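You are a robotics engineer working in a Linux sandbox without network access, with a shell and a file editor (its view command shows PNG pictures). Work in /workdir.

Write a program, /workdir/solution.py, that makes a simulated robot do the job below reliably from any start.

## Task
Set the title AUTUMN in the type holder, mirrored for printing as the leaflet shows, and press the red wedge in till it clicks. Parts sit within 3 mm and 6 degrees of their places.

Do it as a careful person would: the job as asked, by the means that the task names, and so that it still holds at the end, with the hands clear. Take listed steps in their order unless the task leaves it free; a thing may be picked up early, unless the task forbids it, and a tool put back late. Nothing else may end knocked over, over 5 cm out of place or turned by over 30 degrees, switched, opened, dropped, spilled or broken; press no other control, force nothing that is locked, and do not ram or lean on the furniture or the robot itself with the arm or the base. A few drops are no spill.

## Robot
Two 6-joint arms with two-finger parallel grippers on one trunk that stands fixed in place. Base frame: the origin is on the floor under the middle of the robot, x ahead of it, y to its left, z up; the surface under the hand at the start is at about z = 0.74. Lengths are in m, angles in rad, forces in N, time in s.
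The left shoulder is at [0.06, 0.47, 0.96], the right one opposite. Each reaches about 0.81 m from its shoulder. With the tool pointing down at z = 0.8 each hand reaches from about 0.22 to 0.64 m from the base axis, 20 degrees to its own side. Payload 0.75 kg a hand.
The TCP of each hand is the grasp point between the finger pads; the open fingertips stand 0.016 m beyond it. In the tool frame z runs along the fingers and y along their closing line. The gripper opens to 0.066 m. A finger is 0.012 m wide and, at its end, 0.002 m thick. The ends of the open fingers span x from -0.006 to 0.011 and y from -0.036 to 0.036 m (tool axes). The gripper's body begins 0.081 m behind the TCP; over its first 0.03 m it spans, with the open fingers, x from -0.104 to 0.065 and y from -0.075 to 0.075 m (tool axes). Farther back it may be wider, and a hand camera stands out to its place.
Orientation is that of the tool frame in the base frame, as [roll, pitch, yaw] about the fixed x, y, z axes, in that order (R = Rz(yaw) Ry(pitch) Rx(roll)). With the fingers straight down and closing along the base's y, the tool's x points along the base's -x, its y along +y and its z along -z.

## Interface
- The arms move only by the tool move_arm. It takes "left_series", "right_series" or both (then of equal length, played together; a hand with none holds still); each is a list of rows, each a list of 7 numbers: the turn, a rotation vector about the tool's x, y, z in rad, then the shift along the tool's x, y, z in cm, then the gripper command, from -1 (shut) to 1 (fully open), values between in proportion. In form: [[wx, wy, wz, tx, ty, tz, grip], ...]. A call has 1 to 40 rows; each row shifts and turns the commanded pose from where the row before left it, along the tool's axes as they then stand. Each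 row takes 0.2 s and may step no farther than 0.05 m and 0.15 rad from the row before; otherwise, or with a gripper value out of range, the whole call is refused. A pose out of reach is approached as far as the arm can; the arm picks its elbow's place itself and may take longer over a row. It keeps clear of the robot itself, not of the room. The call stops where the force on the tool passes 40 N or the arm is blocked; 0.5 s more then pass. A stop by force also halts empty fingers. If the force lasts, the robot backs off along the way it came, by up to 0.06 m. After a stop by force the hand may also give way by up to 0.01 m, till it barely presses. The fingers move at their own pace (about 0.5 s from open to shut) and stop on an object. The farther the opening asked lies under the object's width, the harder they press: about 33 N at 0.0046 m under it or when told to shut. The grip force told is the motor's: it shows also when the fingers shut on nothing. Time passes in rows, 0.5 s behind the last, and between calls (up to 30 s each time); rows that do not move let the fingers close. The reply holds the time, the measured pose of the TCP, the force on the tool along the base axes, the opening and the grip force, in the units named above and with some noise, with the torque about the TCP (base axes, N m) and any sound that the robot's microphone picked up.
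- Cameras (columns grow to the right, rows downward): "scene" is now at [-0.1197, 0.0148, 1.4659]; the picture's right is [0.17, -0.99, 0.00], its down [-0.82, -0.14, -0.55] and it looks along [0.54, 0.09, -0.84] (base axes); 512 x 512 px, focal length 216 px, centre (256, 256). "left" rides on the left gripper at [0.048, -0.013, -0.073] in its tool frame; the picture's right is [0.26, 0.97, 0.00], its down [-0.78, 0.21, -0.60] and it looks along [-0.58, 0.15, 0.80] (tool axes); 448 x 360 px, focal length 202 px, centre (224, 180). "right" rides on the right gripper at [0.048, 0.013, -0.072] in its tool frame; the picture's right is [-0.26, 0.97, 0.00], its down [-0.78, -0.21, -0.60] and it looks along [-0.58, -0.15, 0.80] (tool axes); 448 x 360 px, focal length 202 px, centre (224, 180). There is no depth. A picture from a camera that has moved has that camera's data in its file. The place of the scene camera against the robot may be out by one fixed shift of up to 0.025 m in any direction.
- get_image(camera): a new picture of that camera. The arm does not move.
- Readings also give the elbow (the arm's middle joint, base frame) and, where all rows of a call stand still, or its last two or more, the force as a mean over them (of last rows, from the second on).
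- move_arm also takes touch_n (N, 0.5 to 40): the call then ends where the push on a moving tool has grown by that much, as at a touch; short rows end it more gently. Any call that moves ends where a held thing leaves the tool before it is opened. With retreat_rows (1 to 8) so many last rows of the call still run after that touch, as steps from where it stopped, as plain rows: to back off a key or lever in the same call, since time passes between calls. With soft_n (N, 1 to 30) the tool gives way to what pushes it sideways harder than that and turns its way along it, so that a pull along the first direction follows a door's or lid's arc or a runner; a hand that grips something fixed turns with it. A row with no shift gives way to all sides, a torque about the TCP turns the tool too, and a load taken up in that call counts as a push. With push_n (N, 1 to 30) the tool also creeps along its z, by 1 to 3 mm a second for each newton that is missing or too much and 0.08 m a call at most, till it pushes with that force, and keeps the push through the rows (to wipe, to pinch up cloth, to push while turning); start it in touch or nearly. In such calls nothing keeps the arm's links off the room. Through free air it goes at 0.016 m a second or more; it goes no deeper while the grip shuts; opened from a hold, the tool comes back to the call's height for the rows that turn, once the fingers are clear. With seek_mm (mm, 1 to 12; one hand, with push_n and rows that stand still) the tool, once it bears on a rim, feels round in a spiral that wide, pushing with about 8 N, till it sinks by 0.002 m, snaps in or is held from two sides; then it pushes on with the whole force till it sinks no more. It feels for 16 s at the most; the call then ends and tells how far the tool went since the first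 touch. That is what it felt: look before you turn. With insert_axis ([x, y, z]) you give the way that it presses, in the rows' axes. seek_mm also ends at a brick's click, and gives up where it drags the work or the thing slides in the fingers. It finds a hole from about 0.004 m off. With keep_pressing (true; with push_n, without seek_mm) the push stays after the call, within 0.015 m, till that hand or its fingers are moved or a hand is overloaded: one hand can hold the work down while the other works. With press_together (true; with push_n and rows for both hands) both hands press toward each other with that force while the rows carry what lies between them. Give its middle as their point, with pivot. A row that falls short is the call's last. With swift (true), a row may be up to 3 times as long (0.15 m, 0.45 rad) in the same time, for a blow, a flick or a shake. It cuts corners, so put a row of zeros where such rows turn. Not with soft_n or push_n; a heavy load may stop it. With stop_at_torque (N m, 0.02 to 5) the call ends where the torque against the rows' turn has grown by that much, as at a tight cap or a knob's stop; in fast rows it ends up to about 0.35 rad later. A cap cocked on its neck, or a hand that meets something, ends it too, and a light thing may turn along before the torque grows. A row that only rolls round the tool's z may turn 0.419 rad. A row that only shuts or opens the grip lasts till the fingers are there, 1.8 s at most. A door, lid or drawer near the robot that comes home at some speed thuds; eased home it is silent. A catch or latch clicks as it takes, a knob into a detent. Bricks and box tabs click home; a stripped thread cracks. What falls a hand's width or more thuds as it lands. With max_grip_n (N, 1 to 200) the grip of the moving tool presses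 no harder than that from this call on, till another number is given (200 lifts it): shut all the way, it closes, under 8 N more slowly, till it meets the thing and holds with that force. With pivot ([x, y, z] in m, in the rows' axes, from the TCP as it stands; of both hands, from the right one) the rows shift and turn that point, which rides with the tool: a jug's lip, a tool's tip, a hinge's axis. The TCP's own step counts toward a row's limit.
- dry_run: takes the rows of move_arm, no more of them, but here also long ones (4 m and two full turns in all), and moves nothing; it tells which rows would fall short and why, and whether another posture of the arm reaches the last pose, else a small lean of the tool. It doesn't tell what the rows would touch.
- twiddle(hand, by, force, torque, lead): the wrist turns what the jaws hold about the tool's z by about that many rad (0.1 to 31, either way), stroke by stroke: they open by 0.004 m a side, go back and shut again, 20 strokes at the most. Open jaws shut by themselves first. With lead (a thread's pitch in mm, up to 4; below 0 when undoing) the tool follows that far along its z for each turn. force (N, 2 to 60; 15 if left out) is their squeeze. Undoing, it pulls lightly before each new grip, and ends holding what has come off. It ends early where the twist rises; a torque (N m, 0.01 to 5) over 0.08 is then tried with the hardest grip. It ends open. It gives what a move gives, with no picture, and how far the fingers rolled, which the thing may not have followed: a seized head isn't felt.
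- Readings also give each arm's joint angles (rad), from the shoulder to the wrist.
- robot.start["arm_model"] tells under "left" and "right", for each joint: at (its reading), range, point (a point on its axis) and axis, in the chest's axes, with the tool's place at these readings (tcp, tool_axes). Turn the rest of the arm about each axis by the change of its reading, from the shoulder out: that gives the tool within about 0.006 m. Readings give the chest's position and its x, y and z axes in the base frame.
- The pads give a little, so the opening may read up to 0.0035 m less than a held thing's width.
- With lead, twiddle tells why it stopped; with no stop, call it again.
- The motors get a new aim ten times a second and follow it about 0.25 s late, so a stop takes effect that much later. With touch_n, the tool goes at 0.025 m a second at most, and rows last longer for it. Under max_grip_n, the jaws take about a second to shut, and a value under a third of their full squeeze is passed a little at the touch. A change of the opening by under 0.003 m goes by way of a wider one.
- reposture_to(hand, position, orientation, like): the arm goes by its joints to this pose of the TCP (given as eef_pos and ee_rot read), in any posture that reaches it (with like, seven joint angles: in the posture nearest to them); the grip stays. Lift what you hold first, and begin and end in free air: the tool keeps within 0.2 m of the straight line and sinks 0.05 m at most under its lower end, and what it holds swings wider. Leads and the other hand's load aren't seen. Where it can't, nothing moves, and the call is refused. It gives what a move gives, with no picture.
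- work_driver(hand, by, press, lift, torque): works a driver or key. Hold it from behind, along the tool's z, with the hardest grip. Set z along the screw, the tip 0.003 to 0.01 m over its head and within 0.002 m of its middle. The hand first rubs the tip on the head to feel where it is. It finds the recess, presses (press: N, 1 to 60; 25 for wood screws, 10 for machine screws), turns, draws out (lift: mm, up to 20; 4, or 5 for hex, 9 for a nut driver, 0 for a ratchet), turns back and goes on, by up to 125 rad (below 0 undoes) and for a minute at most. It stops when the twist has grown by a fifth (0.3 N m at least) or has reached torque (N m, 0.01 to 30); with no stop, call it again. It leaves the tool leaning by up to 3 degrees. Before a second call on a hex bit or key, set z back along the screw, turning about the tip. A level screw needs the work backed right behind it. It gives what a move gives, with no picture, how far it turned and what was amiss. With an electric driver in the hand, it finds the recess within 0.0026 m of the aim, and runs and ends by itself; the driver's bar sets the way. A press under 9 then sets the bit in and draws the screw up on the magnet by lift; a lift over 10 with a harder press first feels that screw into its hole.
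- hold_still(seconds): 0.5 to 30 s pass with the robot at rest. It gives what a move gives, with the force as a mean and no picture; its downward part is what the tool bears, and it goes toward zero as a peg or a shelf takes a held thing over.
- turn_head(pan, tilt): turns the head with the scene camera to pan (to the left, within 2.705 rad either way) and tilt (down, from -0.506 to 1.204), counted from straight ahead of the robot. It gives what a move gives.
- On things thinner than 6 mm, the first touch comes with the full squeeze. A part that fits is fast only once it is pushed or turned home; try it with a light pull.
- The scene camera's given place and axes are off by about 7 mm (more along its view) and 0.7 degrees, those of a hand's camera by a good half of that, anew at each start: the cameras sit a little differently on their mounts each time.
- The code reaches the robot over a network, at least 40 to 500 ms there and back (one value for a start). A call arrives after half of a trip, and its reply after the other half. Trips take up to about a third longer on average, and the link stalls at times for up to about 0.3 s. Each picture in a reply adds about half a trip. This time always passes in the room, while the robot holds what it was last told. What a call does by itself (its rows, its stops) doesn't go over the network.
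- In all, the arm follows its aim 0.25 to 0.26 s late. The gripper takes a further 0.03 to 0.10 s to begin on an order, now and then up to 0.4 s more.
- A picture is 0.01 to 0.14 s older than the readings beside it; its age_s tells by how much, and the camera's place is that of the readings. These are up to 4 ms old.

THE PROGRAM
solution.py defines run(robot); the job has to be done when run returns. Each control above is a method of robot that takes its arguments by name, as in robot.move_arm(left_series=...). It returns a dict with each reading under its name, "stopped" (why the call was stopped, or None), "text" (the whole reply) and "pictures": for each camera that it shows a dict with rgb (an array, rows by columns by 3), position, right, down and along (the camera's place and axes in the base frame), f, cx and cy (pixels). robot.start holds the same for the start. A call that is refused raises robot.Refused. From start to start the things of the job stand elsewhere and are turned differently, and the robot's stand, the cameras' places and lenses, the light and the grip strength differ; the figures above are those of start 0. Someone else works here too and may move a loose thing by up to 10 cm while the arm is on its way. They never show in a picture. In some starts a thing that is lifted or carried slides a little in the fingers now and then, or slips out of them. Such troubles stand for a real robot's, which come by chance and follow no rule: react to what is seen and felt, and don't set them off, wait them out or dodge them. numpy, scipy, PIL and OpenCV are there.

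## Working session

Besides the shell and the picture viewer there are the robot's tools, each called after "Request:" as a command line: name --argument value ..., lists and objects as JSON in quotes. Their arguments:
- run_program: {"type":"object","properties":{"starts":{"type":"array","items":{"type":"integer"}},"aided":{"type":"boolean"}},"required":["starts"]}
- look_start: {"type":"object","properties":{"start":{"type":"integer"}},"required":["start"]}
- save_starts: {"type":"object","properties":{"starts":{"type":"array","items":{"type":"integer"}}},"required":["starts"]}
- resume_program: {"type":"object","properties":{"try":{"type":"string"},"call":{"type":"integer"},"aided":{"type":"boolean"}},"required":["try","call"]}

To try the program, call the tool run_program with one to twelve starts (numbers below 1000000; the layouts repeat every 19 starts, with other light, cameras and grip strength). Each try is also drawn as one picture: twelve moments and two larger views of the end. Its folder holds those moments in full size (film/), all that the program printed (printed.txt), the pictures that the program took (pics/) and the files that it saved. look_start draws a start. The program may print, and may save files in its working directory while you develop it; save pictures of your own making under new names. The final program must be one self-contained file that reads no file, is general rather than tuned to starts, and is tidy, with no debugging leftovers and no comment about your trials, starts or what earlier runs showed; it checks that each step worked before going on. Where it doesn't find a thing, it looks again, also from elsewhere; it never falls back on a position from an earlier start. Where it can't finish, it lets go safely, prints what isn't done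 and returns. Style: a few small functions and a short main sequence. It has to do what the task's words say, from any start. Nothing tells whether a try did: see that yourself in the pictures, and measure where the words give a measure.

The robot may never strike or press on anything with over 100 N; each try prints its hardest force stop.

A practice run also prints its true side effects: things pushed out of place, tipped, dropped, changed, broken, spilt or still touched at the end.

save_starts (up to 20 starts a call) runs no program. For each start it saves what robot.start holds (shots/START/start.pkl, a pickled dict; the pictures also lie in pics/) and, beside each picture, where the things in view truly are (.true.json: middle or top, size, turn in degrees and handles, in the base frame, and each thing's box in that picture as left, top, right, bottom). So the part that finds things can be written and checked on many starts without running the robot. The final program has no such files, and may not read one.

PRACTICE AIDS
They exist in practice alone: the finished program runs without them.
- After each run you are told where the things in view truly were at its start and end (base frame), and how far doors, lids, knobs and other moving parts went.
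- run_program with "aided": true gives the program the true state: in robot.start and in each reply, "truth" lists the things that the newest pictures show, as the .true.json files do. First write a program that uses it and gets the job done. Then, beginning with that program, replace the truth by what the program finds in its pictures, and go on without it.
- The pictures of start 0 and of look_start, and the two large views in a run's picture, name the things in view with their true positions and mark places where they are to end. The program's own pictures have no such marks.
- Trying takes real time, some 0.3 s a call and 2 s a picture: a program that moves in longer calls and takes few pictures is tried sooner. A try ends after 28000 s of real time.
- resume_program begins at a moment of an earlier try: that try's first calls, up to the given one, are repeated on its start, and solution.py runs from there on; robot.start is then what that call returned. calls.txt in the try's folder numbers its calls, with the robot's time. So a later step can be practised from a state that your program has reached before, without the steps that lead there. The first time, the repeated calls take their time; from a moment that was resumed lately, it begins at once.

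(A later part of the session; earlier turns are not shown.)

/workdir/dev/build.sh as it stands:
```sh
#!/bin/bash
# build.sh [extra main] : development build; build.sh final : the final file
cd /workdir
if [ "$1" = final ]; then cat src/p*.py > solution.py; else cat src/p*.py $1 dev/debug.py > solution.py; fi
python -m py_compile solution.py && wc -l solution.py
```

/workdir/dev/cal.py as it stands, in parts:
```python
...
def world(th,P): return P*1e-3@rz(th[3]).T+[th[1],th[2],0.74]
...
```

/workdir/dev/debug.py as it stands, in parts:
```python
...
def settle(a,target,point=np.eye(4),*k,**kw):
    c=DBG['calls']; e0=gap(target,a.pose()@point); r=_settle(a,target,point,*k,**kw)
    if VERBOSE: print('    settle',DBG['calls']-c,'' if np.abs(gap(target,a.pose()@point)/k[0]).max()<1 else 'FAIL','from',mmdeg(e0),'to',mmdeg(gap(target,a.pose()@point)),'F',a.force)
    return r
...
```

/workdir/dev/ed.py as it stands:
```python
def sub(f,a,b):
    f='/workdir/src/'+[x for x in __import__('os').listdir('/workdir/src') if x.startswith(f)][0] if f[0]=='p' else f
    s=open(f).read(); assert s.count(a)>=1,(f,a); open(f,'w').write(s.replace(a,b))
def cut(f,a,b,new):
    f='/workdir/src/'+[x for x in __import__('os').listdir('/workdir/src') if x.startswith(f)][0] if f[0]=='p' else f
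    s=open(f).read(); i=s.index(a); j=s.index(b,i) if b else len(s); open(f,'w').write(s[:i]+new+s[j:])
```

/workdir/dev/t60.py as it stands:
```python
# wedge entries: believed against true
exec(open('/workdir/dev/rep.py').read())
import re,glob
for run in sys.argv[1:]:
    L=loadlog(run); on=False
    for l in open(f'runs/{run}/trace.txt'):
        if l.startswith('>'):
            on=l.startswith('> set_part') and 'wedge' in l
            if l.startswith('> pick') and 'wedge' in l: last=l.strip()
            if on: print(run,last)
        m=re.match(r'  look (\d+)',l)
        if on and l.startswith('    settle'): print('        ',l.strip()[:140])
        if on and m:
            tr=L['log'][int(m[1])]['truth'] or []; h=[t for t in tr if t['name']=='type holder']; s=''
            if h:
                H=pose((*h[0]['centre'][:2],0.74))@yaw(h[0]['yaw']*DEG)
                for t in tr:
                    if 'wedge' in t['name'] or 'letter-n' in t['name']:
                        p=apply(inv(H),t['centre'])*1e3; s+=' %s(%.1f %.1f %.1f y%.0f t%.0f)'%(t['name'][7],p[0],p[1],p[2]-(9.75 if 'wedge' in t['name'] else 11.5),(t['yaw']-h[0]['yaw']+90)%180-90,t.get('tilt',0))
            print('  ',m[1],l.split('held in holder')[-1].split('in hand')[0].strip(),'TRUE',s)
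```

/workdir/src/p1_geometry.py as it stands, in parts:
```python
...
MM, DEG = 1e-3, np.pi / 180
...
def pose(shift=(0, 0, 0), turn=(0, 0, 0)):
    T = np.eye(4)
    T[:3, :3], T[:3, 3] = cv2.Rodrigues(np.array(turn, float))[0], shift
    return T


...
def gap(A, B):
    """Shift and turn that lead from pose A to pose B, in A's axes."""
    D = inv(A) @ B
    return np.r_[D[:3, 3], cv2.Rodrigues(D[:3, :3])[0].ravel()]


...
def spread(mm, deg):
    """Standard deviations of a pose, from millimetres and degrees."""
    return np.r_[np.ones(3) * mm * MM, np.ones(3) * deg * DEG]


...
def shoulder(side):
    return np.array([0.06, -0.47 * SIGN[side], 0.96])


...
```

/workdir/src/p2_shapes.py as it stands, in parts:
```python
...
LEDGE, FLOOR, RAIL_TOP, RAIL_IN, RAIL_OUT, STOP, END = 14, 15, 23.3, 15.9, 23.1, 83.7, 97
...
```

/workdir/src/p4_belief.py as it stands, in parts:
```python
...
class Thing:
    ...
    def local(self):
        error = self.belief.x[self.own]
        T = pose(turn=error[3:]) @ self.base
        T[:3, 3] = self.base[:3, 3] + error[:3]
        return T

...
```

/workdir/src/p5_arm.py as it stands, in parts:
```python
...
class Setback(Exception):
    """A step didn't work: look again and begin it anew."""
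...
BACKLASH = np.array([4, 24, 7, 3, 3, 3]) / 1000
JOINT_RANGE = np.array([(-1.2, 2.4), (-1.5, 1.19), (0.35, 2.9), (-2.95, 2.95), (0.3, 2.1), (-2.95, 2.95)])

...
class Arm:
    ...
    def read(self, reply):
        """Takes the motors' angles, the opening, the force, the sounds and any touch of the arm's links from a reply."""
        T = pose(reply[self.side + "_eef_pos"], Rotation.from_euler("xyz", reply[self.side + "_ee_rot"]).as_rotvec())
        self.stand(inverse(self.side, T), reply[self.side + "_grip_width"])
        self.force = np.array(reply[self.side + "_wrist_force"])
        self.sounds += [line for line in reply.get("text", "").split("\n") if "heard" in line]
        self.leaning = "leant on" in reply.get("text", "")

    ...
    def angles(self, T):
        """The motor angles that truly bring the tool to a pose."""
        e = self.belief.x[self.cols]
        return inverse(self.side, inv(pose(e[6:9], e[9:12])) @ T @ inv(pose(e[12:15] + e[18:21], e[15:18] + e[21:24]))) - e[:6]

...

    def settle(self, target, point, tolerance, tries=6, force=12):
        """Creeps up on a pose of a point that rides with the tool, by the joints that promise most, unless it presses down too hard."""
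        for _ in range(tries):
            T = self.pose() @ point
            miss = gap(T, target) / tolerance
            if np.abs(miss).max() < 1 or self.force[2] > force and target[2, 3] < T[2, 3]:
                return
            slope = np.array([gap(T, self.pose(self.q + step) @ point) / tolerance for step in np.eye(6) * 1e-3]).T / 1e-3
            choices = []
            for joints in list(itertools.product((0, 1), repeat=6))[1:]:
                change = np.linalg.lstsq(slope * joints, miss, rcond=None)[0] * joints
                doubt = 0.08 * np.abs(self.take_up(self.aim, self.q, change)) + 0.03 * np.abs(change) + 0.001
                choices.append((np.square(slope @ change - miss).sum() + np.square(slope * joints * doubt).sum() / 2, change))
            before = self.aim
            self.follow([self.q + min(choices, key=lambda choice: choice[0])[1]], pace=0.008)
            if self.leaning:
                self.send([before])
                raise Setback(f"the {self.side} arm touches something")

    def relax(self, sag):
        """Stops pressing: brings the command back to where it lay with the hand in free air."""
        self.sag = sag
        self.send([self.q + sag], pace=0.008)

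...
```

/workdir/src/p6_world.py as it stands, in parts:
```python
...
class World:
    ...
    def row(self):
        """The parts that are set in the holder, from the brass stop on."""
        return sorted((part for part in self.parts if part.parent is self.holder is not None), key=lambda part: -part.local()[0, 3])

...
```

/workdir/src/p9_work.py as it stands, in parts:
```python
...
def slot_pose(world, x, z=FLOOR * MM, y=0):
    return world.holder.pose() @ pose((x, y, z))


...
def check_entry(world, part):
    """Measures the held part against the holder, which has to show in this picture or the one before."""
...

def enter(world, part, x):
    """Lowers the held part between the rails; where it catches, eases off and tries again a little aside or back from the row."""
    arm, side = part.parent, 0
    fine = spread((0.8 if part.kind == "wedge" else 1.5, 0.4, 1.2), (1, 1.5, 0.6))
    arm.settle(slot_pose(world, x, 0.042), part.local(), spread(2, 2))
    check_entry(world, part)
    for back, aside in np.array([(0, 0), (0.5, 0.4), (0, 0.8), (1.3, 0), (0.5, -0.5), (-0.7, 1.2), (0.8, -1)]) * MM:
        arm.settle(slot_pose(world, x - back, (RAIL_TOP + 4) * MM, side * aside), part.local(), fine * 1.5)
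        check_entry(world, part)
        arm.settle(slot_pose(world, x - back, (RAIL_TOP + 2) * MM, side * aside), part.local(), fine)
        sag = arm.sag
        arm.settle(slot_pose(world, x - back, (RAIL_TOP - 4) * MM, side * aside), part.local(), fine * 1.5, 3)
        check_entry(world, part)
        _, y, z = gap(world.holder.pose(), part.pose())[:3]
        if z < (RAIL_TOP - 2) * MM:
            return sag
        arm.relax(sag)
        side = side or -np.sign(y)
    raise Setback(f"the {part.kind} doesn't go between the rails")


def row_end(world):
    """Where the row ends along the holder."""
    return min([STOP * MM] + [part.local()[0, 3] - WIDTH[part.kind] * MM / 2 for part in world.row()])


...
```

```bash
cd /workdir && sed -n 1,60p src/p2*.py && ls runs | tail -30 && python dev/t60.py runs/028_start655802 2>&1 | head -120
```

```text
# ---------------------------------------------------------------- shapes (given in mm)

WIDTH = dict(A=25, U=23, T=21, M=31, N=27, W=35, V=19, wedge=14)
DEPTH, BODY, TYPE_HIGH, WEDGE_HIGH = 30, 21, 23, 19.5
LEDGE, FLOOR, RAIL_TOP, RAIL_IN, RAIL_OUT, STOP, END = 14, 15, 23.3, 15.9, 23.1, 83.7, 97
WEDGE_PROFILE = [-4.4, 0, 4.4, 0, 7, 6, 7, WEDGE_HIGH, -7, WEDGE_HIGH, -7, 6]
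GLYPHS = dict(
    A=[[-2, 12.6, 1.8, 12.6, 9.6, -10.5, 11.4, -10.7, 11.4, -12.5, 4.6, -12.5, 4.6, -10.7, 6.9, -10.3, 5, -4.2, -2.2, -4.2,
        -3.9, -10.3, -1.4, -10.7, -1.4, -12.5, -10.6, -12.5, -10.6, -10.7, -8.7, -10.2], [1.3, 7.2, -1.2, -1.9, 4.1, -1.9]],
    U=[[-10, 12.5, -3, 12.5, -3, 10.6, -5.2, 10.2, -5.2, -5, -3.8, -8, -1, -9.2, 2, -8, 3.3, -5, 3.3, 10.2, 0.6, 10.6, 0.6, 12.5,
        10.3, 12.5, 10.3, 10.6, 8.4, 10.2, 8.4, -5, 6.5, -9.7, 3.5, -11.9, 0, -12.5, -3.5, -11.7, -6, -9.3, -7.5, -5, -7.5, 10.2, -10, 10.6]],
    T=[[-9.2, 12.5, 9.2, 12.5, 9.2, 5.2, 7.4, 5.2, 6.6, 9.7, 2.4, 9.7, 2.4, -10.1, 5.3, -10.6, 5.3, -12.5, -5.3, -12.5, -5.3, -10.6,
        -2.4, -10.1, -2.4, 9.7, -6.6, 9.7, -7.4, 5.2, -9.2, 5.2]],
    M=[[-14.2, 12.5, -6, 12.5, 0.2, -2.5, 5.7, 12.5, 14, 12.5, 14, 10.6, 11.2, 10, 11.2, -10, 14, -10.6, 14, -12.5, 6, -12.5, 6, -10.6,
        8.8, -10, 8.8, 6, 2, -12.5, 0.3, -12.5, -6.4, 5.8, -6.4, -10, -3.5, -10.6, -3.5, -12.5, -14.2, -12.5, -14.2, -10.6, -11.7, -10,
        -11.7, 10, -14.2, 10.6]],
    N=[[-12, 12.5, -3.5, 12.5, -3.5, 10.6, -6.3, 10, -6.3, -1.7, 4.5, 12.5, 12.2, 12.5, 12.2, 10.6, 9.1, 10, 9.1, -10, 12.2, -10.6,
        12.2, -12.5, 3.7, -12.5, 3.7, -10.6, 6.4, -10, 6.3, 6.2, -6.3, -12.5, -8.9, -12.5, -8.9, 10, -12, 10.6]],
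    W=[[-16.1, 12.5, -8.4, 12.5, -8.4, 10.6, -11.2, 10, -7.9, -2, -2.9, 10.4, -0.6, 10.4, 4.7, -2, 8.8, 10, 6.2, 10.6, 6.2, 12.5,
        16.1, 12.5, 16.1, 10.6, 14.2, 10, 7.2, -12.5, 4.8, -12.5, -0.4, 1.8, -5.4, -12.5, -7.8, -12.5, -14, 10, -16.1, 10.6]],
    V=[[-8, 12.5, -3.4, 12.5, -3.4, 10.6, -4.5, 10, -1.2, -3, 2.5, 10, 1.2, 10.6, 1.2, 12.5, 8, 12.5, 8, 10.6, 6.8, 10, 0.9, -12.5,
        -0.9, -12.5, -6.7, 10, -8, 10.6]])

# Mixes of red, green and blue that are greater inside an outline than outside; GREY: either way.
WARM, RED, INK, DARK, GREY = (0.7, 0, -0.7), (0.4, -0.8, 0.4), (-0.7, 0, 0.7), (-0.08, -0.08, -0.08), (0, 0, 0)

# edges: per short piece its two ends, the normals of its two faces and its tint. solids: boxes that hide things.
Shape = namedtuple("Shape", "edges solids corners glyph")


def edge(a, b, normal, other_normal, tint, length=4):
    ends = np.linspace(a, b, int(np.ceil(norm(np.subtract(b, a)) / length)) + 1) * MM
    return [(p, q, normal, other_normal, tint) for p, q in zip(ends, ends[1:])]


def prism(outline, low, high, tint, length=4):
    """Edge pieces of an upright prism whose outline runs clockwise."""
    points, pieces = np.reshape(outline, (-1, 2)).astype(float), []
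    normals = [np.array([a[1] - b[1], b[0] - a[0], 0]) / norm(b - a) for a, b in zip(points, np.roll(points, -1, 0))]
    for i, (a, b) in enumerate(zip(points, np.roll(points, -1, 0))):
        if norm(b - a) > 2:
            pieces += edge([*a, high], [*b, high], normals[i], (0, 0, 1), tint, length)
            pieces += edge([*a, low], [*b, low], normals[i], (0, 0, -1), tint, length)
        if high - low > 5:
            pieces += edge([*a, low], [*a, high], normals[i], normals[i - 1], tint, length)
    return pieces


def box(x, y, z, tint, length=4):
    return prism([x[0], y[0], x[0], y[1], x[1], y[1], x[1], y[0]], *z, tint, length)


def block_shape(letter):
    body = ((-WIDTH[letter] / 2, WIDTH[letter] / 2), (-DEPTH / 2, DEPTH / 2), (0, BODY))
    edges = box(*body, WARM) + [piece for line in GLYPHS[letter] for piece in prism(line, BODY, TYPE_HIGH, INK)]
    glyph = [[np.c_[np.reshape(line, (-1, 2)), np.full(len(line) // 2, z)] * MM for line in GLYPHS[letter]] for z in (BODY, TYPE_HIGH)]
    return Shape(np.array(edges), np.array([body]) * MM, grid(*body) * MM, glyph)


def wedge_shape():
025_start2020
025_start2021
025_start2022
025_start2023
025_start2024
025_start2025
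025_start2026
025_start2027
025_start2028
026_start158255
026_start241641
026_start329696
026_start361668
026_start384170
026_start619464
026_start655802
026_start854815
026_start906300
026_start956850
027_start655802
028_start2006
028_start2011
028_start2012
028_start2015
028_start2019
028_start2025
028_start2028
028_start3
028_start380001
028_start655802
Traceback (most recent call last):
  File "/workdir/dev/t60.py", line 5, in <module>
    L=loadlog(run); on=False
  File "<string>", line 4, in loadlog
FileNotFoundError: [Errno 2] No such file or directory: '/workdir/runs/runs/028_start655802/log.pkl'
```

```bash
cd /workdir && python dev/t60.py 028_start655802 2>&1 | head -150 | cut -c1-220
```

```text
028_start655802 > pick call 294  wedge left lean 40 open 46
028_start655802 > pick call 294  wedge left lean 40 open 46
         settle 1  from [-4.8 2.6 9.8 -0.9 1.6 -0.0] to [1.3 0.3 1.4 0.1 -0.1 0.2] F [-0.7  0.   2. ]
   70 [-75.5 0.5 42.9 -0.2 -0.9 -0.0] TRUE  n(-56.1 0.1 14.5 y2 t0)  (-75.2 0.8 41.3 y0 t1)
         settle 6 FAIL from [1.5 0.5 15.6 -0.2 -0.9 -0.0] to [0.1 -1.2 -0.3 -0.6 0.1 -0.5] F [-8.1  4.6  2.8]
   71 [-77.3 -1.0 26.8 -0.7 0.3 -0.5] TRUE  n(-55.1 0.2 14.5 y1 t0)  (-76.1 -1.3 25.3 y0 t1)
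         settle 2  from [-0.3 -1.0 1.5 -0.7 0.3 -0.5] to [0.2 -0.0 -0.3 -0.5 -0.6 0.2] F [ 6.3 -3.7  3.4]
         settle 3 FAIL from [0.2 -0.0 5.7 -0.5 -0.6 0.2] to [1.5 2.4 4.6 0.4 -0.8 -0.1] F [-1.8  2.  12.4]
   72 [-75.9 2.3 23.8 0.4 -0.8 -0.0] TRUE  n(-54.1 0.2 14.5 y0 t0)  (-74.3 1.8 22.3 y0 t2)
         settle 3  from [1.7 2.6 -3.2 0.6 -0.6 -0.1] to [-0.6 0.5 -0.7 -0.3 0.1 -0.2] F [ 4.4 -3.6 -5.9]
   73 [-78.4 0.3 26.6 -0.3 0.6 -0.3] TRUE  n(-54.1 0.2 14.5 y0 t0)  (-77.2 -0.4 25.3 y0 t1)
         settle 3  from [-0.9 0.7 1.3 -0.3 0.6 -0.3] to [-0.0 0.1 -0.2 -0.1 0.1 -0.0] F [14.8 -8.9 -5. ]
         settle 3 FAIL from [-0.0 0.1 5.8 -0.1 0.1 -0.0] to [0.2 1.4 4.5 1.4 -1.2 0.2] F [-1.6  1.9  4.6]
   74 [-77.5 1.0 24.1 1.4 -1.2 0.1] TRUE  n(-54.1 0.2 14.5 y0 t0)  (-76.2 0.7 22.3 y0 t3)
         settle 6 FAIL from [0.1 1.7 -1.8 1.1 -1.3 0.1] to [0.1 -0.8 -0.6 0.6 -1.1 0.1] F [ 6.1 -4.6 -2.7]
   75 [-77.2 -1.6 26.7 0.6 -1.4 0.0] TRUE  n(-54.1 0.2 14.5 y0 t0)  (-76.0 -2.3 25.3 y0 t3)
         settle 6 FAIL from [-0.2 -0.8 1.4 0.6 -1.4 0.0] to [0.3 0.6 1.4 1.2 -0.3 0.3] F [-11.9   6.8   2.9]
         settle 3 FAIL from [0.3 0.6 7.4 1.2 -0.3 0.3] to [1.3 1.9 4.8 1.2 -0.6 0.1] F [-3.2  2.2  9.8]
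   76 [-75.9 1.3 23.9 1.1 -0.6 0.0] TRUE  n(-54.1 0.2 14.5 y1 t0)  (-74.2 0.8 22.3 y0 t3)
         settle 1  from [2.4 1.5 -2.8 1.1 -0.5 0.0] to [1.1 -0.1 -1.3 0.5 -0.1 0.4] F [ 9.2 -5.6 -5.7]
   77 [-77.4 0.2 25.9 0.5 0.0 0.4] TRUE  n(-53.1 0.3 14.5 y1 t0)  (-76.2 -0.3 24.3 y1 t2)
         settle 1  from [0.9 0.2 0.6 0.5 0.0 0.4] to [0.0 -0.2 -0.1 0.4 0.4 0.3] F [ 4.1 -3.3 -5.1]
         settle 3 FAIL from [0.0 -0.2 5.9 0.4 0.4 0.3] to [1.4 2.6 4.7 1.5 -0.2 -0.2] F [-8.3  7.4 10.9]
   78 [-76.9 2.3 23.9 1.4 -0.1 -0.3] TRUE  n(-53.1 0.3 14.5 y1 t0)  (-75.3 1.8 22.3 y0 t3)
         settle 5  from [0.8 1.6 -3.0 0.9 -0.0 -0.0] to [-0.3 -0.1 0.5 0.3 0.5 0.3] F [ 7.2 -4.1 -4.6]
   79 [-78.1 1.1 27.7 0.3 0.6 0.2] TRUE  n(-53.1 0.3 14.5 y1 t0)  (-76.2 0.7 26.3 y1 t2)
         settle 1  from [-0.6 0.6 2.4 0.3 0.6 0.2] to [-0.6 -0.2 0.4 0.7 0.3 0.1] F [ 9.3 -5.2 -4.3]
         settle 3 FAIL from [-0.6 -0.2 6.4 0.7 0.3 0.1] to [2.4 2.4 4.3 1.5 -0.7 0.3] F [-3.5  2.4 10.4]
   80 [-75.2 2.7 23.7 1.4 -1.0 0.1] TRUE  n(-53.1 0.3 14.5 y1 t0)  (-74.3 1.8 22.3 y0 t3)
         settle 1  from [1.2 3.8 -2.9 1.4 -0.9 0.2] to [-0.3 0.1 1.5 -0.4 -0.2 -0.2] F [-6.7  5.1  0.1]
   81 [-76.8 -0.7 28.5 -0.5 -0.3 -0.4] TRUE  n(-53.1 0.3 14.5 y1 t0)  (-75.1 -1.2 27.3 y0 t1)
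         settle 1  from [-0.5 0.5 3.2 -0.5 -0.3 -0.4] to [0.3 0.2 -0.2 -0.3 -0.7 0.1] F [ 8.7 -4.2 -1. ]
         settle 3 FAIL from [0.3 0.2 5.8 -0.3 -0.7 0.1] to [1.4 1.6 5.6 0.2 -1.4 0.2] F [-8.7  6.7 14.8]
   82 [-74.9 0.2 24.8 0.2 -1.7 0.3] TRUE  n(-53.1 0.3 14.5 y1 t0)  (-74.2 -0.2 23.3 y1 t2)
         settle 5  from [2.9 -0.9 -2.2 0.0 -2.0 0.6] to [-1.0 0.4 -0.9 0.6 0.9 -0.4] F [ 4.  -2.4  1.3]
   83 [-79.0 1.9 25.9 0.6 1.1 -0.4] TRUE  n(-53.1 0.3 14.5 y1 t0)  (-77.3 1.6 24.3 y0 t2)
         settle 1  from [-1.2 0.9 0.6 0.6 1.1 -0.4] to [-0.7 -0.2 -1.1 -0.1 0.9 0.0] F [-11.3   5.8   3.5]
         settle 3 FAIL from [-0.7 -0.2 4.9 -0.1 0.9 0.0] to [2.3 3.2 4.1 0.8 -0.3 0.2] F [-3.   1.1  8.3]
   84 [-75.4 4.2 23.6 0.7 -0.3 0.0] TRUE  n(-53.1 0.3 14.5 y1 t0)  (-74.4 2.8 22.3 y0 t2)
028_start655802 > pick call 429  wedge left lean -40 open 46
028_start655802 > pick call 429  wedge left lean -40 open 46
         settle 1  from [-5.2 3.7 6.1 0.7 2.0 1.2] to [-1.1 -0.2 -0.3 0.2 0.6 0.5] F [-2.3  0.   3.1]
   102 [-78.2 0.2 41.4 0.2 -0.5 0.3] TRUE  n(-53.1 0.3 14.5 y1 t0)  (-77.1 -1.4 41.3 y0 t1)
         settle 5  from [-1.2 0.2 14.1 0.2 -0.5 0.3] to [-0.4 -0.6 -1.3 -0.7 -1.3 0.4] F [-11.7   5.9   2. ]
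   103 [-77.5 -0.5 25.9 -0.7 -1.6 0.3] TRUE  n(-53.1 0.3 14.5 y1 t0)  (-77.1 -1.4 25.3 y0 t1)
         settle 2  from [-0.5 -0.5 0.6 -0.7 -1.6 0.3] to [0.5 0.4 0.8 0.4 0.1 -0.1] F [-13.6   8.3   3.2]
         settle 3 FAIL from [0.5 0.4 6.8 0.4 0.1 -0.1] to [1.1 2.0 6.0 0.3 -0.4 0.0] F [-3.2  3.4 13.4]
   104 [-76.7 2.2 24.9 0.1 -0.3 0.3] TRUE  n(-53.1 0.3 15.5 y0 t5)  (-75.2 0.8 25.3 y0 t0)
         settle 3  from [1.1 2.4 -1.9 -0.2 -0.2 0.4] to [0.5 -0.3 0.6 -0.3 -0.7 -0.1] F [-2.5  0.6 -3.1]
   105 [-77.0 -0.6 27.8 -0.3 -0.6 -0.1] TRUE  n(-53.1 -0.7 14.5 y0 t0)  (-76.0 -2.3 28.3 y-1 t0)
         settle 2  from [0.5 -0.2 2.5 -0.3 -0.6 -0.1] to [-0.3 -0.2 -0.4 -0.1 -0.5 0.1] F [17.  -9.5 -5.2]
         settle 3 FAIL from [-0.3 -0.2 5.6 -0.1 -0.5 0.1] to [0.3 2.4 5.5 1.0 -2.1 0.7] F [-7.2  6.1  8.1]
   106 [-77.2 1.4 24.6 0.9 -2.5 0.6] TRUE  n(-53.1 -0.7 14.5 y1 t1)  (-76.2 0.7 24.3 y0 t2)
         settle 6 FAIL from [-0.3 2.1 -2.4 0.6 -2.5 0.8] to [0.4 1.2 1.0 1.0 -1.2 -0.1] F [-2.4  0.6  0.6]
   107 [-76.4 0.9 28.4 1.1 -1.2 -0.1] TRUE  n(-53.1 0.3 14.5 y-1 t0)  (-75.2 -0.2 28.3 y-1 t2)
         settle 1  from [0.6 1.7 3.1 1.1 -1.2 -0.1] to [0.0 -0.1 1.1 0.6 -1.1 -0.1] F [ 5.  -3.5 -0.5]
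         settle 3 FAIL from [0.0 -0.1 7.1 0.6 -1.1 -0.1] to [-0.7 2.9 3.6 0.8 -2.0 0.3] F [-4.   5.1 10. ]
   108 [-78.2 2.5 22.9 0.8 -1.8 0.3] TRUE  n(-53.1 0.3 16.5 y0 t10)  (-77.2 0.6 22.3 y0 t2)
         settle 6 FAIL from [-0.2 2.3 -4.1 0.8 -1.7 0.1] to [0.5 -0.1 2.7 0.0 -0.2 -0.1] F [-6.   3.3 -0.1]
   109 [-77.7 -0.3 29.9 0.0 -0.3 -0.3] TRUE  n(-54.1 -0.8 14.5 y0 t0)  (-76.1 -1.3 29.3 y-1 t0)
         settle 6  from [0.6 -0.3 4.6 0.0 -0.3 -0.3] to [-0.8 0.3 -0.7 -0.1 0.1 0.1] F [-8.1  5.3  3.7]
         settle 3 FAIL from [-0.8 0.3 5.3 -0.1 0.1 0.1] to [0.5 1.7 4.1 -0.1 -1.3 -0.0] F [-8.2  7.4 12.2]
   110 [-78.1 1.8 23.3 -0.1 -1.2 0.1] TRUE  n(-52.2 0.4 14.5 y1 t0)  (-77.2 0.6 23.3 y0 t1)
         settle 3  from [0.0 2.3 -1.7 0.3 -1.4 -0.3] to [0.6 -0.2 0.9 -0.8 -1.4 -0.1] F [-9.9  5.3  0.2]
   111 [-76.9 0.8 27.7 -0.9 -1.0 0.2] TRUE  n(-53.1 0.3 14.5 y1 t0)  (-75.2 -0.2 27.3 y0 t1)
         settle 2  from [0.6 0.3 2.4 -0.9 -1.0 0.2] to [-0.7 0.3 0.4 -0.3 0.4 -0.1] F [ 3.  -0.9  0.2]
         settle 3 FAIL from [-0.7 0.3 6.4 -0.3 0.4 -0.1] to [0.7 1.1 4.8 0.7 -1.2 0.1] F [-14.4  10.8  11. ]
   112 [-77.0 1.6 24.1 0.6 -1.1 -0.1] TRUE  n(-52.2 0.4 14.5 y0 t2)  (-75.2 -0.2 24.3 y0 t2)
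         settle 5  from [-0.8 2.4 -2.9 0.4 -1.2 -0.3] to [0.6 0.2 -0.0 0.2 -0.4 -0.1] F [14.6 -6.6 -2.8]
   113 [-75.6 -0.7 27.1 0.3 -0.3 0.0] TRUE  n(-53.1 -0.7 14.5 y0 t0)  (-74.0 -2.2 27.3 y0 t1)
         settle 4  from [0.7 0.5 1.8 0.3 -0.3 0.0] to [-0.3 0.3 0.8 0.6 -0.4 -0.0] F [16.9 -8.7 -2.1]
         settle 2 FAIL from [-0.3 0.3 6.8 0.6 -0.4 -0.0] to [0.3 2.7 6.1 0.6 -1.3 0.3] F [-4.8  6.  13.1]
   114 [-76.3 1.6 24.9 0.5 -1.4 0.3] TRUE  n(-53.1 0.3 15.5 y0 t7)  (-75.2 -0.2 25.3 y0 t2)
         settle 5  from [1.6 0.8 -2.2 0.5 -1.5 0.3] to [0.2 0.3 -0.5 0.2 -1.0 -0.1] F [ 2.2 -1.6  0.6]
   115 [-78.2 1.6 26.2 0.0 -0.7 0.1] TRUE  n(-54.1 -0.8 14.5 y-1 t0)  (-76.2 -0.3 27.3 y0 t1)
         settle 6  from [-0.4 0.6 0.9 0.0 -0.7 0.1] to [0.0 0.1 -0.5 0.4 -0.5 0.1] F [-3.2  2.5  1.1]
         settle 2 FAIL from [0.0 0.1 5.5 0.4 -0.5 0.1] to [0.5 0.9 4.6 0.5 -1.1 0.4] F [-9.8  7.5 12.8]
   116 [-77.1 1.6 24.4 0.5 -1.4 0.3] TRUE  n(-53.1 0.3 14.5 y-1 t3)  (-75.2 0.8 24.3 y0 t2)
028_start655802 > pick call 581  wedge left lean 40 open 46
028_start655802 > pick call 581  wedge left lean 40 open 46
         settle 1  from [-6.9 2.2 6.9 -0.8 2.5 0.1] to [-1.7 1.9 0.2 0.0 0.1 0.2] F [ 3.7 -1.3  2.3]
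   135 [-78.1 2.1 41.6 -0.3 -1.0 0.2] TRUE  n(-53.1 -0.7 14.5 y0 t0)  (-77.4 2.6 40.3 y1 t2)
         settle 3  from [-1.1 2.1 14.3 -0.3 -1.0 0.2] to [-1.0 -0.1 0.5 -0.3 0.3 -0.4] F [-13.1   6.7   2.2]
   136 [-78.2 0.2 27.6 -0.5 0.7 -0.5] TRUE  n(-53.1 -0.7 14.5 y0 t0)  (-77.2 0.6 26.3 y0 t1)
         settle 6 FAIL from [-1.2 0.2 2.3 -0.5 0.7 -0.5] to [-0.1 0.4 -1.0 -1.1 0.9 -0.3] F [-6.2  4.4  3.9]
         settle 3 FAIL from [-0.1 0.4 5.0 -1.1 0.9 -0.3] to [2.1 2.1 3.9 0.2 -0.4 0.1] F [ 2.7 -1.5  9. ]
   137 [-74.8 2.0 23.1 0.0 -0.8 -0.0] TRUE  n(-53.1 -0.7 14.5 y0 t0)  (-73.3 1.9 22.3 y0 t2)
         settle 3  from [2.1 4.0 -3.5 0.4 -0.9 0.0] to [-0.8 -0.1 0.0 -0.9 -0.1 -0.3] F [ 0.4 -0.7 -5.3]
   138 [-78.6 -0.1 26.9 -0.9 -0.2 -0.4] TRUE  n(-53.1 0.3 14.5 y0 t0)  (-77.2 0.6 26.3 y0 t1)
         settle 6 FAIL from [-1.1 0.3 1.6 -0.9 -0.2 -0.4] to [-1.7 1.9 0.9 -0.1 -0.6 0.4] F [-0.3  1.4 -1.7]
         settle 3 FAIL from [-1.7 1.9 6.9 -0.1 -0.6 0.4] to [0.8 2.5 3.7 1.6 -1.2 0.4] F [12.5 -6.6 -1.2]
   139 [-76.8 1.9 23.1 1.4 -0.5 0.3] TRUE  n(-53.1 0.3 14.5 y0 t0)  (-75.3 1.8 22.3 y1 t4)
         settle 6 FAIL from [-0.3 3.9 -2.9 1.7 -0.6 0.2] to [0.6 1.2 0.6 0.4 -1.0 0.3] F [ 5.5 -3.9 -0.6]
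   140 [-76.6 0.8 27.6 0.3 -1.3 0.1] TRUE  n(-53.1 0.3 14.5 y0 t0)  (-75.2 0.8 26.3 y1 t3)
         settle 2  from [0.4 1.6 2.3 0.3 -1.3 0.1] to [0.4 0.0 -0.9 0.3 -0.6 0.3] F [ 8.4 -4.9 -1.5]
         settle 3 FAIL from [0.4 0.0 5.1 0.3 -0.6 0.3] to [1.0 1.6 3.8 0.3 -0.8 0.2] F [-10.    5.6   9. ]
   141 [-75.6 0.7 23.0 0.2 -0.8 0.2] TRUE  n(-53.1 0.3 14.5 y0 t0)  (-74.2 0.8 22.3 y1 t3)
         settle 3  from [0.1 1.9 -2.6 0.1 -0.5 0.0] to [-0.4 -0.2 0.9 0.3 -1.1 -0.1] F [12.7 -6.7 -7.1]
   142 [-79.0 -0.1 28.3 0.3 -0.2 -0.2] TRUE  n(-53.1 0.3 14.5 y0 t0)  (-78.2 -0.5 27.3 y0 t3)
         settle 2  from [-0.7 -0.1 3.0 0.3 -0.2 -0.2] to [0.3 0.2 1.1 0.7 -0.8 0.1] F [13.2 -6.9 -4.8]
         settle 3 FAIL from [0.3 0.2 7.1 0.7 -0.8 0.1] to [0.6 1.7 3.8 1.6 -1.3 0.3] F [-10.1   5.    9.3]
   143 [-77.8 1.8 23.3 1.4 -1.8 0.3] TRUE  n(-53.1 0.3 14.5 y0 t0)  (-76.3 1.7 22.3 y1 t4)
         settle 6  from [-0.1 1.7 -3.5 1.3 -1.8 0.5] to [-0.0 -0.5 -1.0 0.1 -0.4 0.3] F [-2.7  2.4  1.6]
   144 [-77.8 0.3 25.7 0.1 -0.0 0.2] TRUE  n(-53.1 0.3 14.5 y0 t0)  (-76.2 0.7 24.3 y1 t3)
         settle 0  from [-0.3 -0.2 0.4 0.1 -0.0 0.2] to [-0.3 -0.2 0.4 0.1 -0.0 0.2] F [-2.7  2.4  1.6]
         settle 3 FAIL from [-0.3 -0.2 6.4 0.1 -0.0 0.2] to [1.4 1.8 3.9 0.5 -0.8 0.2] F [ 6.1 -3.2  7.8]
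   145 [-76.0 2.3 23.2 0.5 -1.1 0.2] TRUE  n(-53.1 0.3 14.5 y0 t0)  (-75.4 2.7 22.3 y1 t3)
         settle 3  from [-1.0 5.9 -2.9 0.8 -1.3 0.3] to [1.1 0.2 0.5 -0.3 -0.9 0.0] F [16.  -9.2 -6.3]
   146 [-75.3 -0.6 27.8 -0.2 -1.0 -0.0] TRUE  n(-53.1 0.3 14.5 y0 t0)  (-74.1 -1.2 26.3 y0 t2)
         settle 3  from [1.0 0.6 2.5 -0.2 -1.0 -0.0] to [0.1 0.3 -0.4 0.1 -0.9 0.1] F [13.  -7.7 -5.1]
         settle 3 FAIL from [0.1 0.3 5.6 0.1 -0.9 0.1] to [0.8 1.5 5.1 1.5 0.0 0.6] F [-0.3  2.   8.9]
   147 [-75.2 0.3 24.9 1.3 -0.3 0.4] TRUE  n(-53.1 0.3 14.5 y0 t0)  (-74.2 -0.2 23.3 y1 t4)
         settle 5  from [0.8 0.6 -1.8 1.4 -0.3 0.0] to [-0.0 -0.1 0.9 0.8 -0.5 0.3] F [-3.1  1.2 -3.9]
   148 [-77.9 1.0 28.2 0.7 -0.5 0.3] TRUE  n(-53.1 0.3 14.5 y0 t0)  (-76.2 0.7 26.3 y1 t3)
         settle 6 FAIL from [-0.1 -0.0 2.9 0.7 -0.5 0.3] to [-1.0 -0.5 -1.2 1.9 -0.1 0.2] F [15.5 -8.6 -6.5]
         settle 3 FAIL from [-1.0 -0.5 4.8 1.9 -0.1 0.2] to [1.4 1.7 4.0 1.6 -0.9 0.3] F [-9.9  7.3 11.2]
   149 [-76.6 2.6 23.2 1.4 -0.7 0.2] TRUE  n(-53.1 0.3 14.5 y0 t0)  (-75.4 2.7 22.3 y0 t4)
028_start655802 > pick call 728  wedge left lean -40 open 46
028_start655802 > pick call 728  wedge left lean -40 open 46
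         settle 1  from [0.3 -0.7 9.9 0.2 1.8 0.1] to [-0.2 1.1 1.4 0.1 0.2 -0.1] F [-5.3  2.3  3.9]
   167 [-76.8 1.2 43.0 0.2 0.8 -0.0] TRUE  n(-53.1 0.2 14.5 y0 t0)  (-76.2 1.0 42.3 y-1 t1)
         settle 3  from [0.2 1.2 15.7 0.2 0.8 -0.0] to [0.9 -0.2 0.5 -0.2 0.6 0.0] F [-7.4  3.7  1.6]
   168 [-76.6 -0.1 27.7 -0.1 -0.1 -0.0] TRUE  n(-53.1 0.2 14.5 y0 t0)  (-76.1 0.0 27.3 y-1 t1)
         settle 1  from [0.4 -0.1 2.4 -0.1 -0.1 -0.0] to [0.0 -0.2 -1.0 -0.2 -0.2 -0.2] F [-11.1   5.4   2.8]
         settle 3 FAIL from [0.0 -0.2 5.0 -0.2 -0.2 -0.2] to [0.7 2.1 3.8 0.1 -0.5 -0.2] F [-10.    5.8   7.6]
   169 [-76.5 2.1 23.0 0.1 -1.5 -0.2] TRUE  n(-53.1 0.2 14.5 y0 t0)  (-75.2 2.1 22.3 y-1 t2)
         settle 3  from [1.7 4.0 -1.3 0.1 -1.6 -0.1] to [-0.1 -0.0 -0.8 -0.0 -0.6 0.4] F [15.  -8.3 -5.2]
   170 [-78.4 0.3 25.7 -0.3 -0.6 0.6] TRUE  n(-54.1 0.2 14.5 y1 t0)  (-76.1 0.0 26.3 y-1 t1)
         settle 2  from [-0.9 0.7 0.4 -0.3 -0.6 0.6] to [-0.0 -0.4 0.3 0.3 -0.5 -0.3] F [16.  -9.7 -5.8]
         settle 3 FAIL from [-0.0 -0.4 6.3 0.3 -0.5 -0.3] to [-2.4 2.2 1.8 1.2 -0.7 1.1] F [ 7.  -2.1 -0.1]
   171 [-79.5 1.3 21.8 1.2 -1.4 0.9] TRUE  n(-53.1 0.2 14.5 y1 t0)  (-78.2 0.9 21.3 y0 t2)
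         settle 4  from [-2.6 1.0 -5.1 1.2 -1.3 0.4] to [0.1 -0.5 0.5 0.8 -1.0 0.1] F [ 4.7 -3.5 -0.7]
   172 [-76.7 -1.6 27.4 0.9 -0.7 0.1] TRUE  n(-53.1 0.2 14.5 y1 t0)  (-75.0 -1.9 27.3 y-1 t2)
         settle 6 FAIL from [0.3 -0.8 2.1 0.9 -0.7 0.1] to [-0.9 0.1 0.7 0.8 0.0 -0.0] F [-5.7  3.2  1.3]
         settle 3 FAIL from [-0.9 0.1 6.7 0.8 0.0 -0.0] to [0.2 2.6 4.2 0.5 -1.2 -0.1] F [-10.2   6.2   8.8]
   173 [-76.9 1.5 23.5 0.5 -1.5 -0.1] TRUE  n(-53.1 1.2 16.5 y-1 t9)  (-75.2 2.1 23.3 y-1 t2)
         settle 6 FAIL from [1.3 0.6 -3.3 0.3 -1.3 -0.5] to [0.5 0.6 2.6 0.4 -1.4 0.2] F [-2.3  1.2 -3.8]
   174 [-77.7 0.8 29.7 0.6 -1.4 -0.0] TRUE  n(-54.1 0.2 14.5 y-3 t0)  (-76.2 1.0 29.3 y-1 t1)
         settle 6 FAIL from [0.6 0.8 4.4 0.6 -1.4 -0.0] to [-1.0 -0.7 -0.6 0.4 -1.2 0.3] F [-2.   0.8 -4.8]
         settle 3 FAIL from [-1.0 -0.7 5.4 0.4 -1.2 0.3] to [1.2 1.4 4.4 0.3 -1.8 0.4] F [-3.3  2.1  6.7]
   175 [-77.9 2.2 23.2 0.2 -1.5 0.6] TRUE  n(-54.1 0.2 14.5 y-2 t0)  (-76.2 2.0 23.3 y0 t2)
         settle 6  from [-0.5 1.2 -4.1 0.3 -1.4 0.2] to [0.7 0.4 0.4 0.3 -0.5 -0.0] F [10.7 -6.  -1.7]
   176 [-76.2 0.2 27.5 0.3 -0.3 -0.1] TRUE  n(-53.1 0.2 14.5 y-2 t0)  (-75.1 0.1 27.3 y-1 t1)
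         settle 1  from [1.3 -0.3 2.2 0.3 -0.3 -0.1] to [-0.2 -0.2 -1.1 0.4 0.1 0.2] F [ 5.8 -3.7 -2. ]
         settle 3 FAIL from [-0.2 -0.2 4.9 0.4 0.1 0.2] to [0.9 1.1 4.7 0.9 -0.3 0.3] F [-3.9  3.4  7.7]
   177 [-76.7 1.7 23.9 0.8 -0.2 0.4] TRUE  n(-53.1 1.2 14.5 y-1 t0)  (-75.2 2.1 23.3 y-1 t2)
         settle 1  from [0.4 2.8 -3.0 0.7 -0.5 0.5] to [0.2 0.4 -0.5 0.1 -0.2 -0.1] F [ 6.2 -4.5 -3.1]
   178 [-76.1 -0.5 27.1 0.1 -0.3 -0.2] TRUE  n(-53.1 1.2 14.5 y-1 t0)  (-75.1 0.1 26.3 y-1 t1)
         settle 4  from [0.2 0.7 1.8 0.1 -0.3 -0.2] to [-0.4 -0.4 -0.6 -0.2 -0.6 0.3] F [ 3.2 -1.3 -1.8]
         settle 3 FAIL from [-0.4 -0.4 5.4 -0.2 -0.6 0.3] to [0.9 2.6 5.1 0.4 -1.5 0.7] F [-4.6  3.7  8.7]
```

```bash
cd /workdir && cp -r src src_bak7 && cat > /tmp/e.py <<'EOF'
exec(open('dev/ed.py').read())
sub('p5','''JOINT_RANGE =''','''ANY_JOINTS, SHOULDER = np.array(list(itertools.product((0, 1), repeat=6))[1:]), np.eye(6)[1]
JOINT_RANGE =''')
sub('p5','def settle(self, target, point, tolerance, tries=6, force=12):','def settle(self, target, point, tolerance, tries=6, force=12, movers=ANY_JOINTS):')
sub('p5','for joints in list(itertools.product((0, 1), repeat=6))[1:]:','for joints in movers:')
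cut('p9','def enter(world, part, x):','def row_end(world):','''def on_arc(world, part, x, y, height):
    """A pose of the held part at a height over the rails, from which the shoulder alone swings it in between them at (x, y)."""
    arm, T = part.parent, slot_pose(world, x, RAIL_TOP * MM, y)
    swing = height / norm(T[:2, 3] - shoulder(arm.side)[:2])
    return arm.pose(arm.angles(T @ inv(part.local())) - swing * SHOULDER) @ part.local()


def enter(world, part, x):
    """Lowers the held part between the rails; where it catches, eases off and tries again a little aside or back from the row."""
    arm, side = part.parent, 0
    fine = spread((0.8 if part.kind == "wedge" else 1.5, 0.4, 1.2), (1, 1.5, 0.6))
    arm.settle(slot_pose(world, x, 0.042), part.local(), spread(2, 2))
    check_entry(world, part)
    for back, aside in np.array([(0, 0), (0.5, 0.4), (0, 0.8), (1.3, 0), (0.5, -0.5), (-0.7, 1.2), (0.8, -1)]) * MM:
        arm.settle(on_arc(world, part, x - back, side * aside, 0.004), part.local(), fine * 1.5)
        check_entry(world, part)
        arm.settle(on_arc(world, part, x - back, side * aside, 0.002), part.local(), fine)
        sag = arm.sag
        arm.settle(on_arc(world, part, x - back, side * aside, -0.004), part.local(), spread((9, 9, 1.5), 9), 3, movers=[SHOULDER])
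        check_entry(world, part)
        _, y, z = gap(world.holder.pose(), part.pose())[:3]
        if z < (RAIL_TOP - 2) * MM:
            return sag
        arm.relax(sag)
        side = side or -np.sign(y)
    raise Setback(f"the {part.kind} doesn't go between the rails")


''')
EOF
python /tmp/e.py && cat dev/ed.py && grep -n "settle" dev/debug.py && diff src_bak7/p9_work.py src/p9_work.py; dev/build.sh
```

```text
def sub(f,a,b):
    f='/workdir/src/'+[x for x in __import__('os').listdir('/workdir/src') if x.startswith(f)][0] if f[0]=='p' else f
    s=open(f).read(); assert s.count(a)>=1,(f,a); open(f,'w').write(s.replace(a,b))
def cut(f,a,b,new):
    f='/workdir/src/'+[x for x in __import__('os').listdir('/workdir/src') if x.startswith(f)][0] if f[0]=='p' else f
    s=open(f).read(); i=s.index(a); j=s.index(b,i) if b else len(s); open(f,'w').write(s[:i]+new+s[j:])
83:_settle=Arm.settle
84:def settle(a,target,point=np.eye(4),*k,**kw):
85:    c=DBG['calls']; e0=gap(target,a.pose()@point); r=_settle(a,target,point,*k,**kw)
86:    if VERBOSE: print('    settle',DBG['calls']-c,'' if np.abs(gap(target,a.pose()@point)/k[0]).max()<1 else 'FAIL','from',mmdeg(e0),'to',mmdeg(gap(target,a.pose()@point)),'F',a.force)
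88:Arm.settle=settle
193a194,200
> def on_arc(world, part, x, y, height):
>     """A pose of the held part at a height over the rails, from which the shoulder alone swings it in between them at (x, y)."""
>     arm, T = part.parent, slot_pose(world, x, RAIL_TOP * MM, y)
>     swing = height / norm(T[:2, 3] - shoulder(arm.side)[:2])
>     return arm.pose(arm.angles(T @ inv(part.local())) - swing * SHOULDER) @ part.local()
> 
> 
201c208
<         arm.settle(slot_pose(world, x - back, (RAIL_TOP + 4) * MM, side * aside), part.local(), fine * 1.5)
---
>         arm.settle(on_arc(world, part, x - back, side * aside, 0.004), part.local(), fine * 1.5)
203c210
<         arm.settle(slot_pose(world, x - back, (RAIL_TOP + 2) * MM, side * aside), part.local(), fine)
---
>         arm.settle(on_arc(world, part, x - back, side * aside, 0.002), part.local(), fine)
205c212
<         arm.settle(slot_pose(world, x - back, (RAIL_TOP - 4) * MM, side * aside), part.local(), fine * 1.5, 3)
---
>         arm.settle(on_arc(world, part, x - back, side * aside, -0.004), part.local(), spread((9, 9, 1.5), 9), 3, movers=[SHOULDER])
1693 solution.py
```

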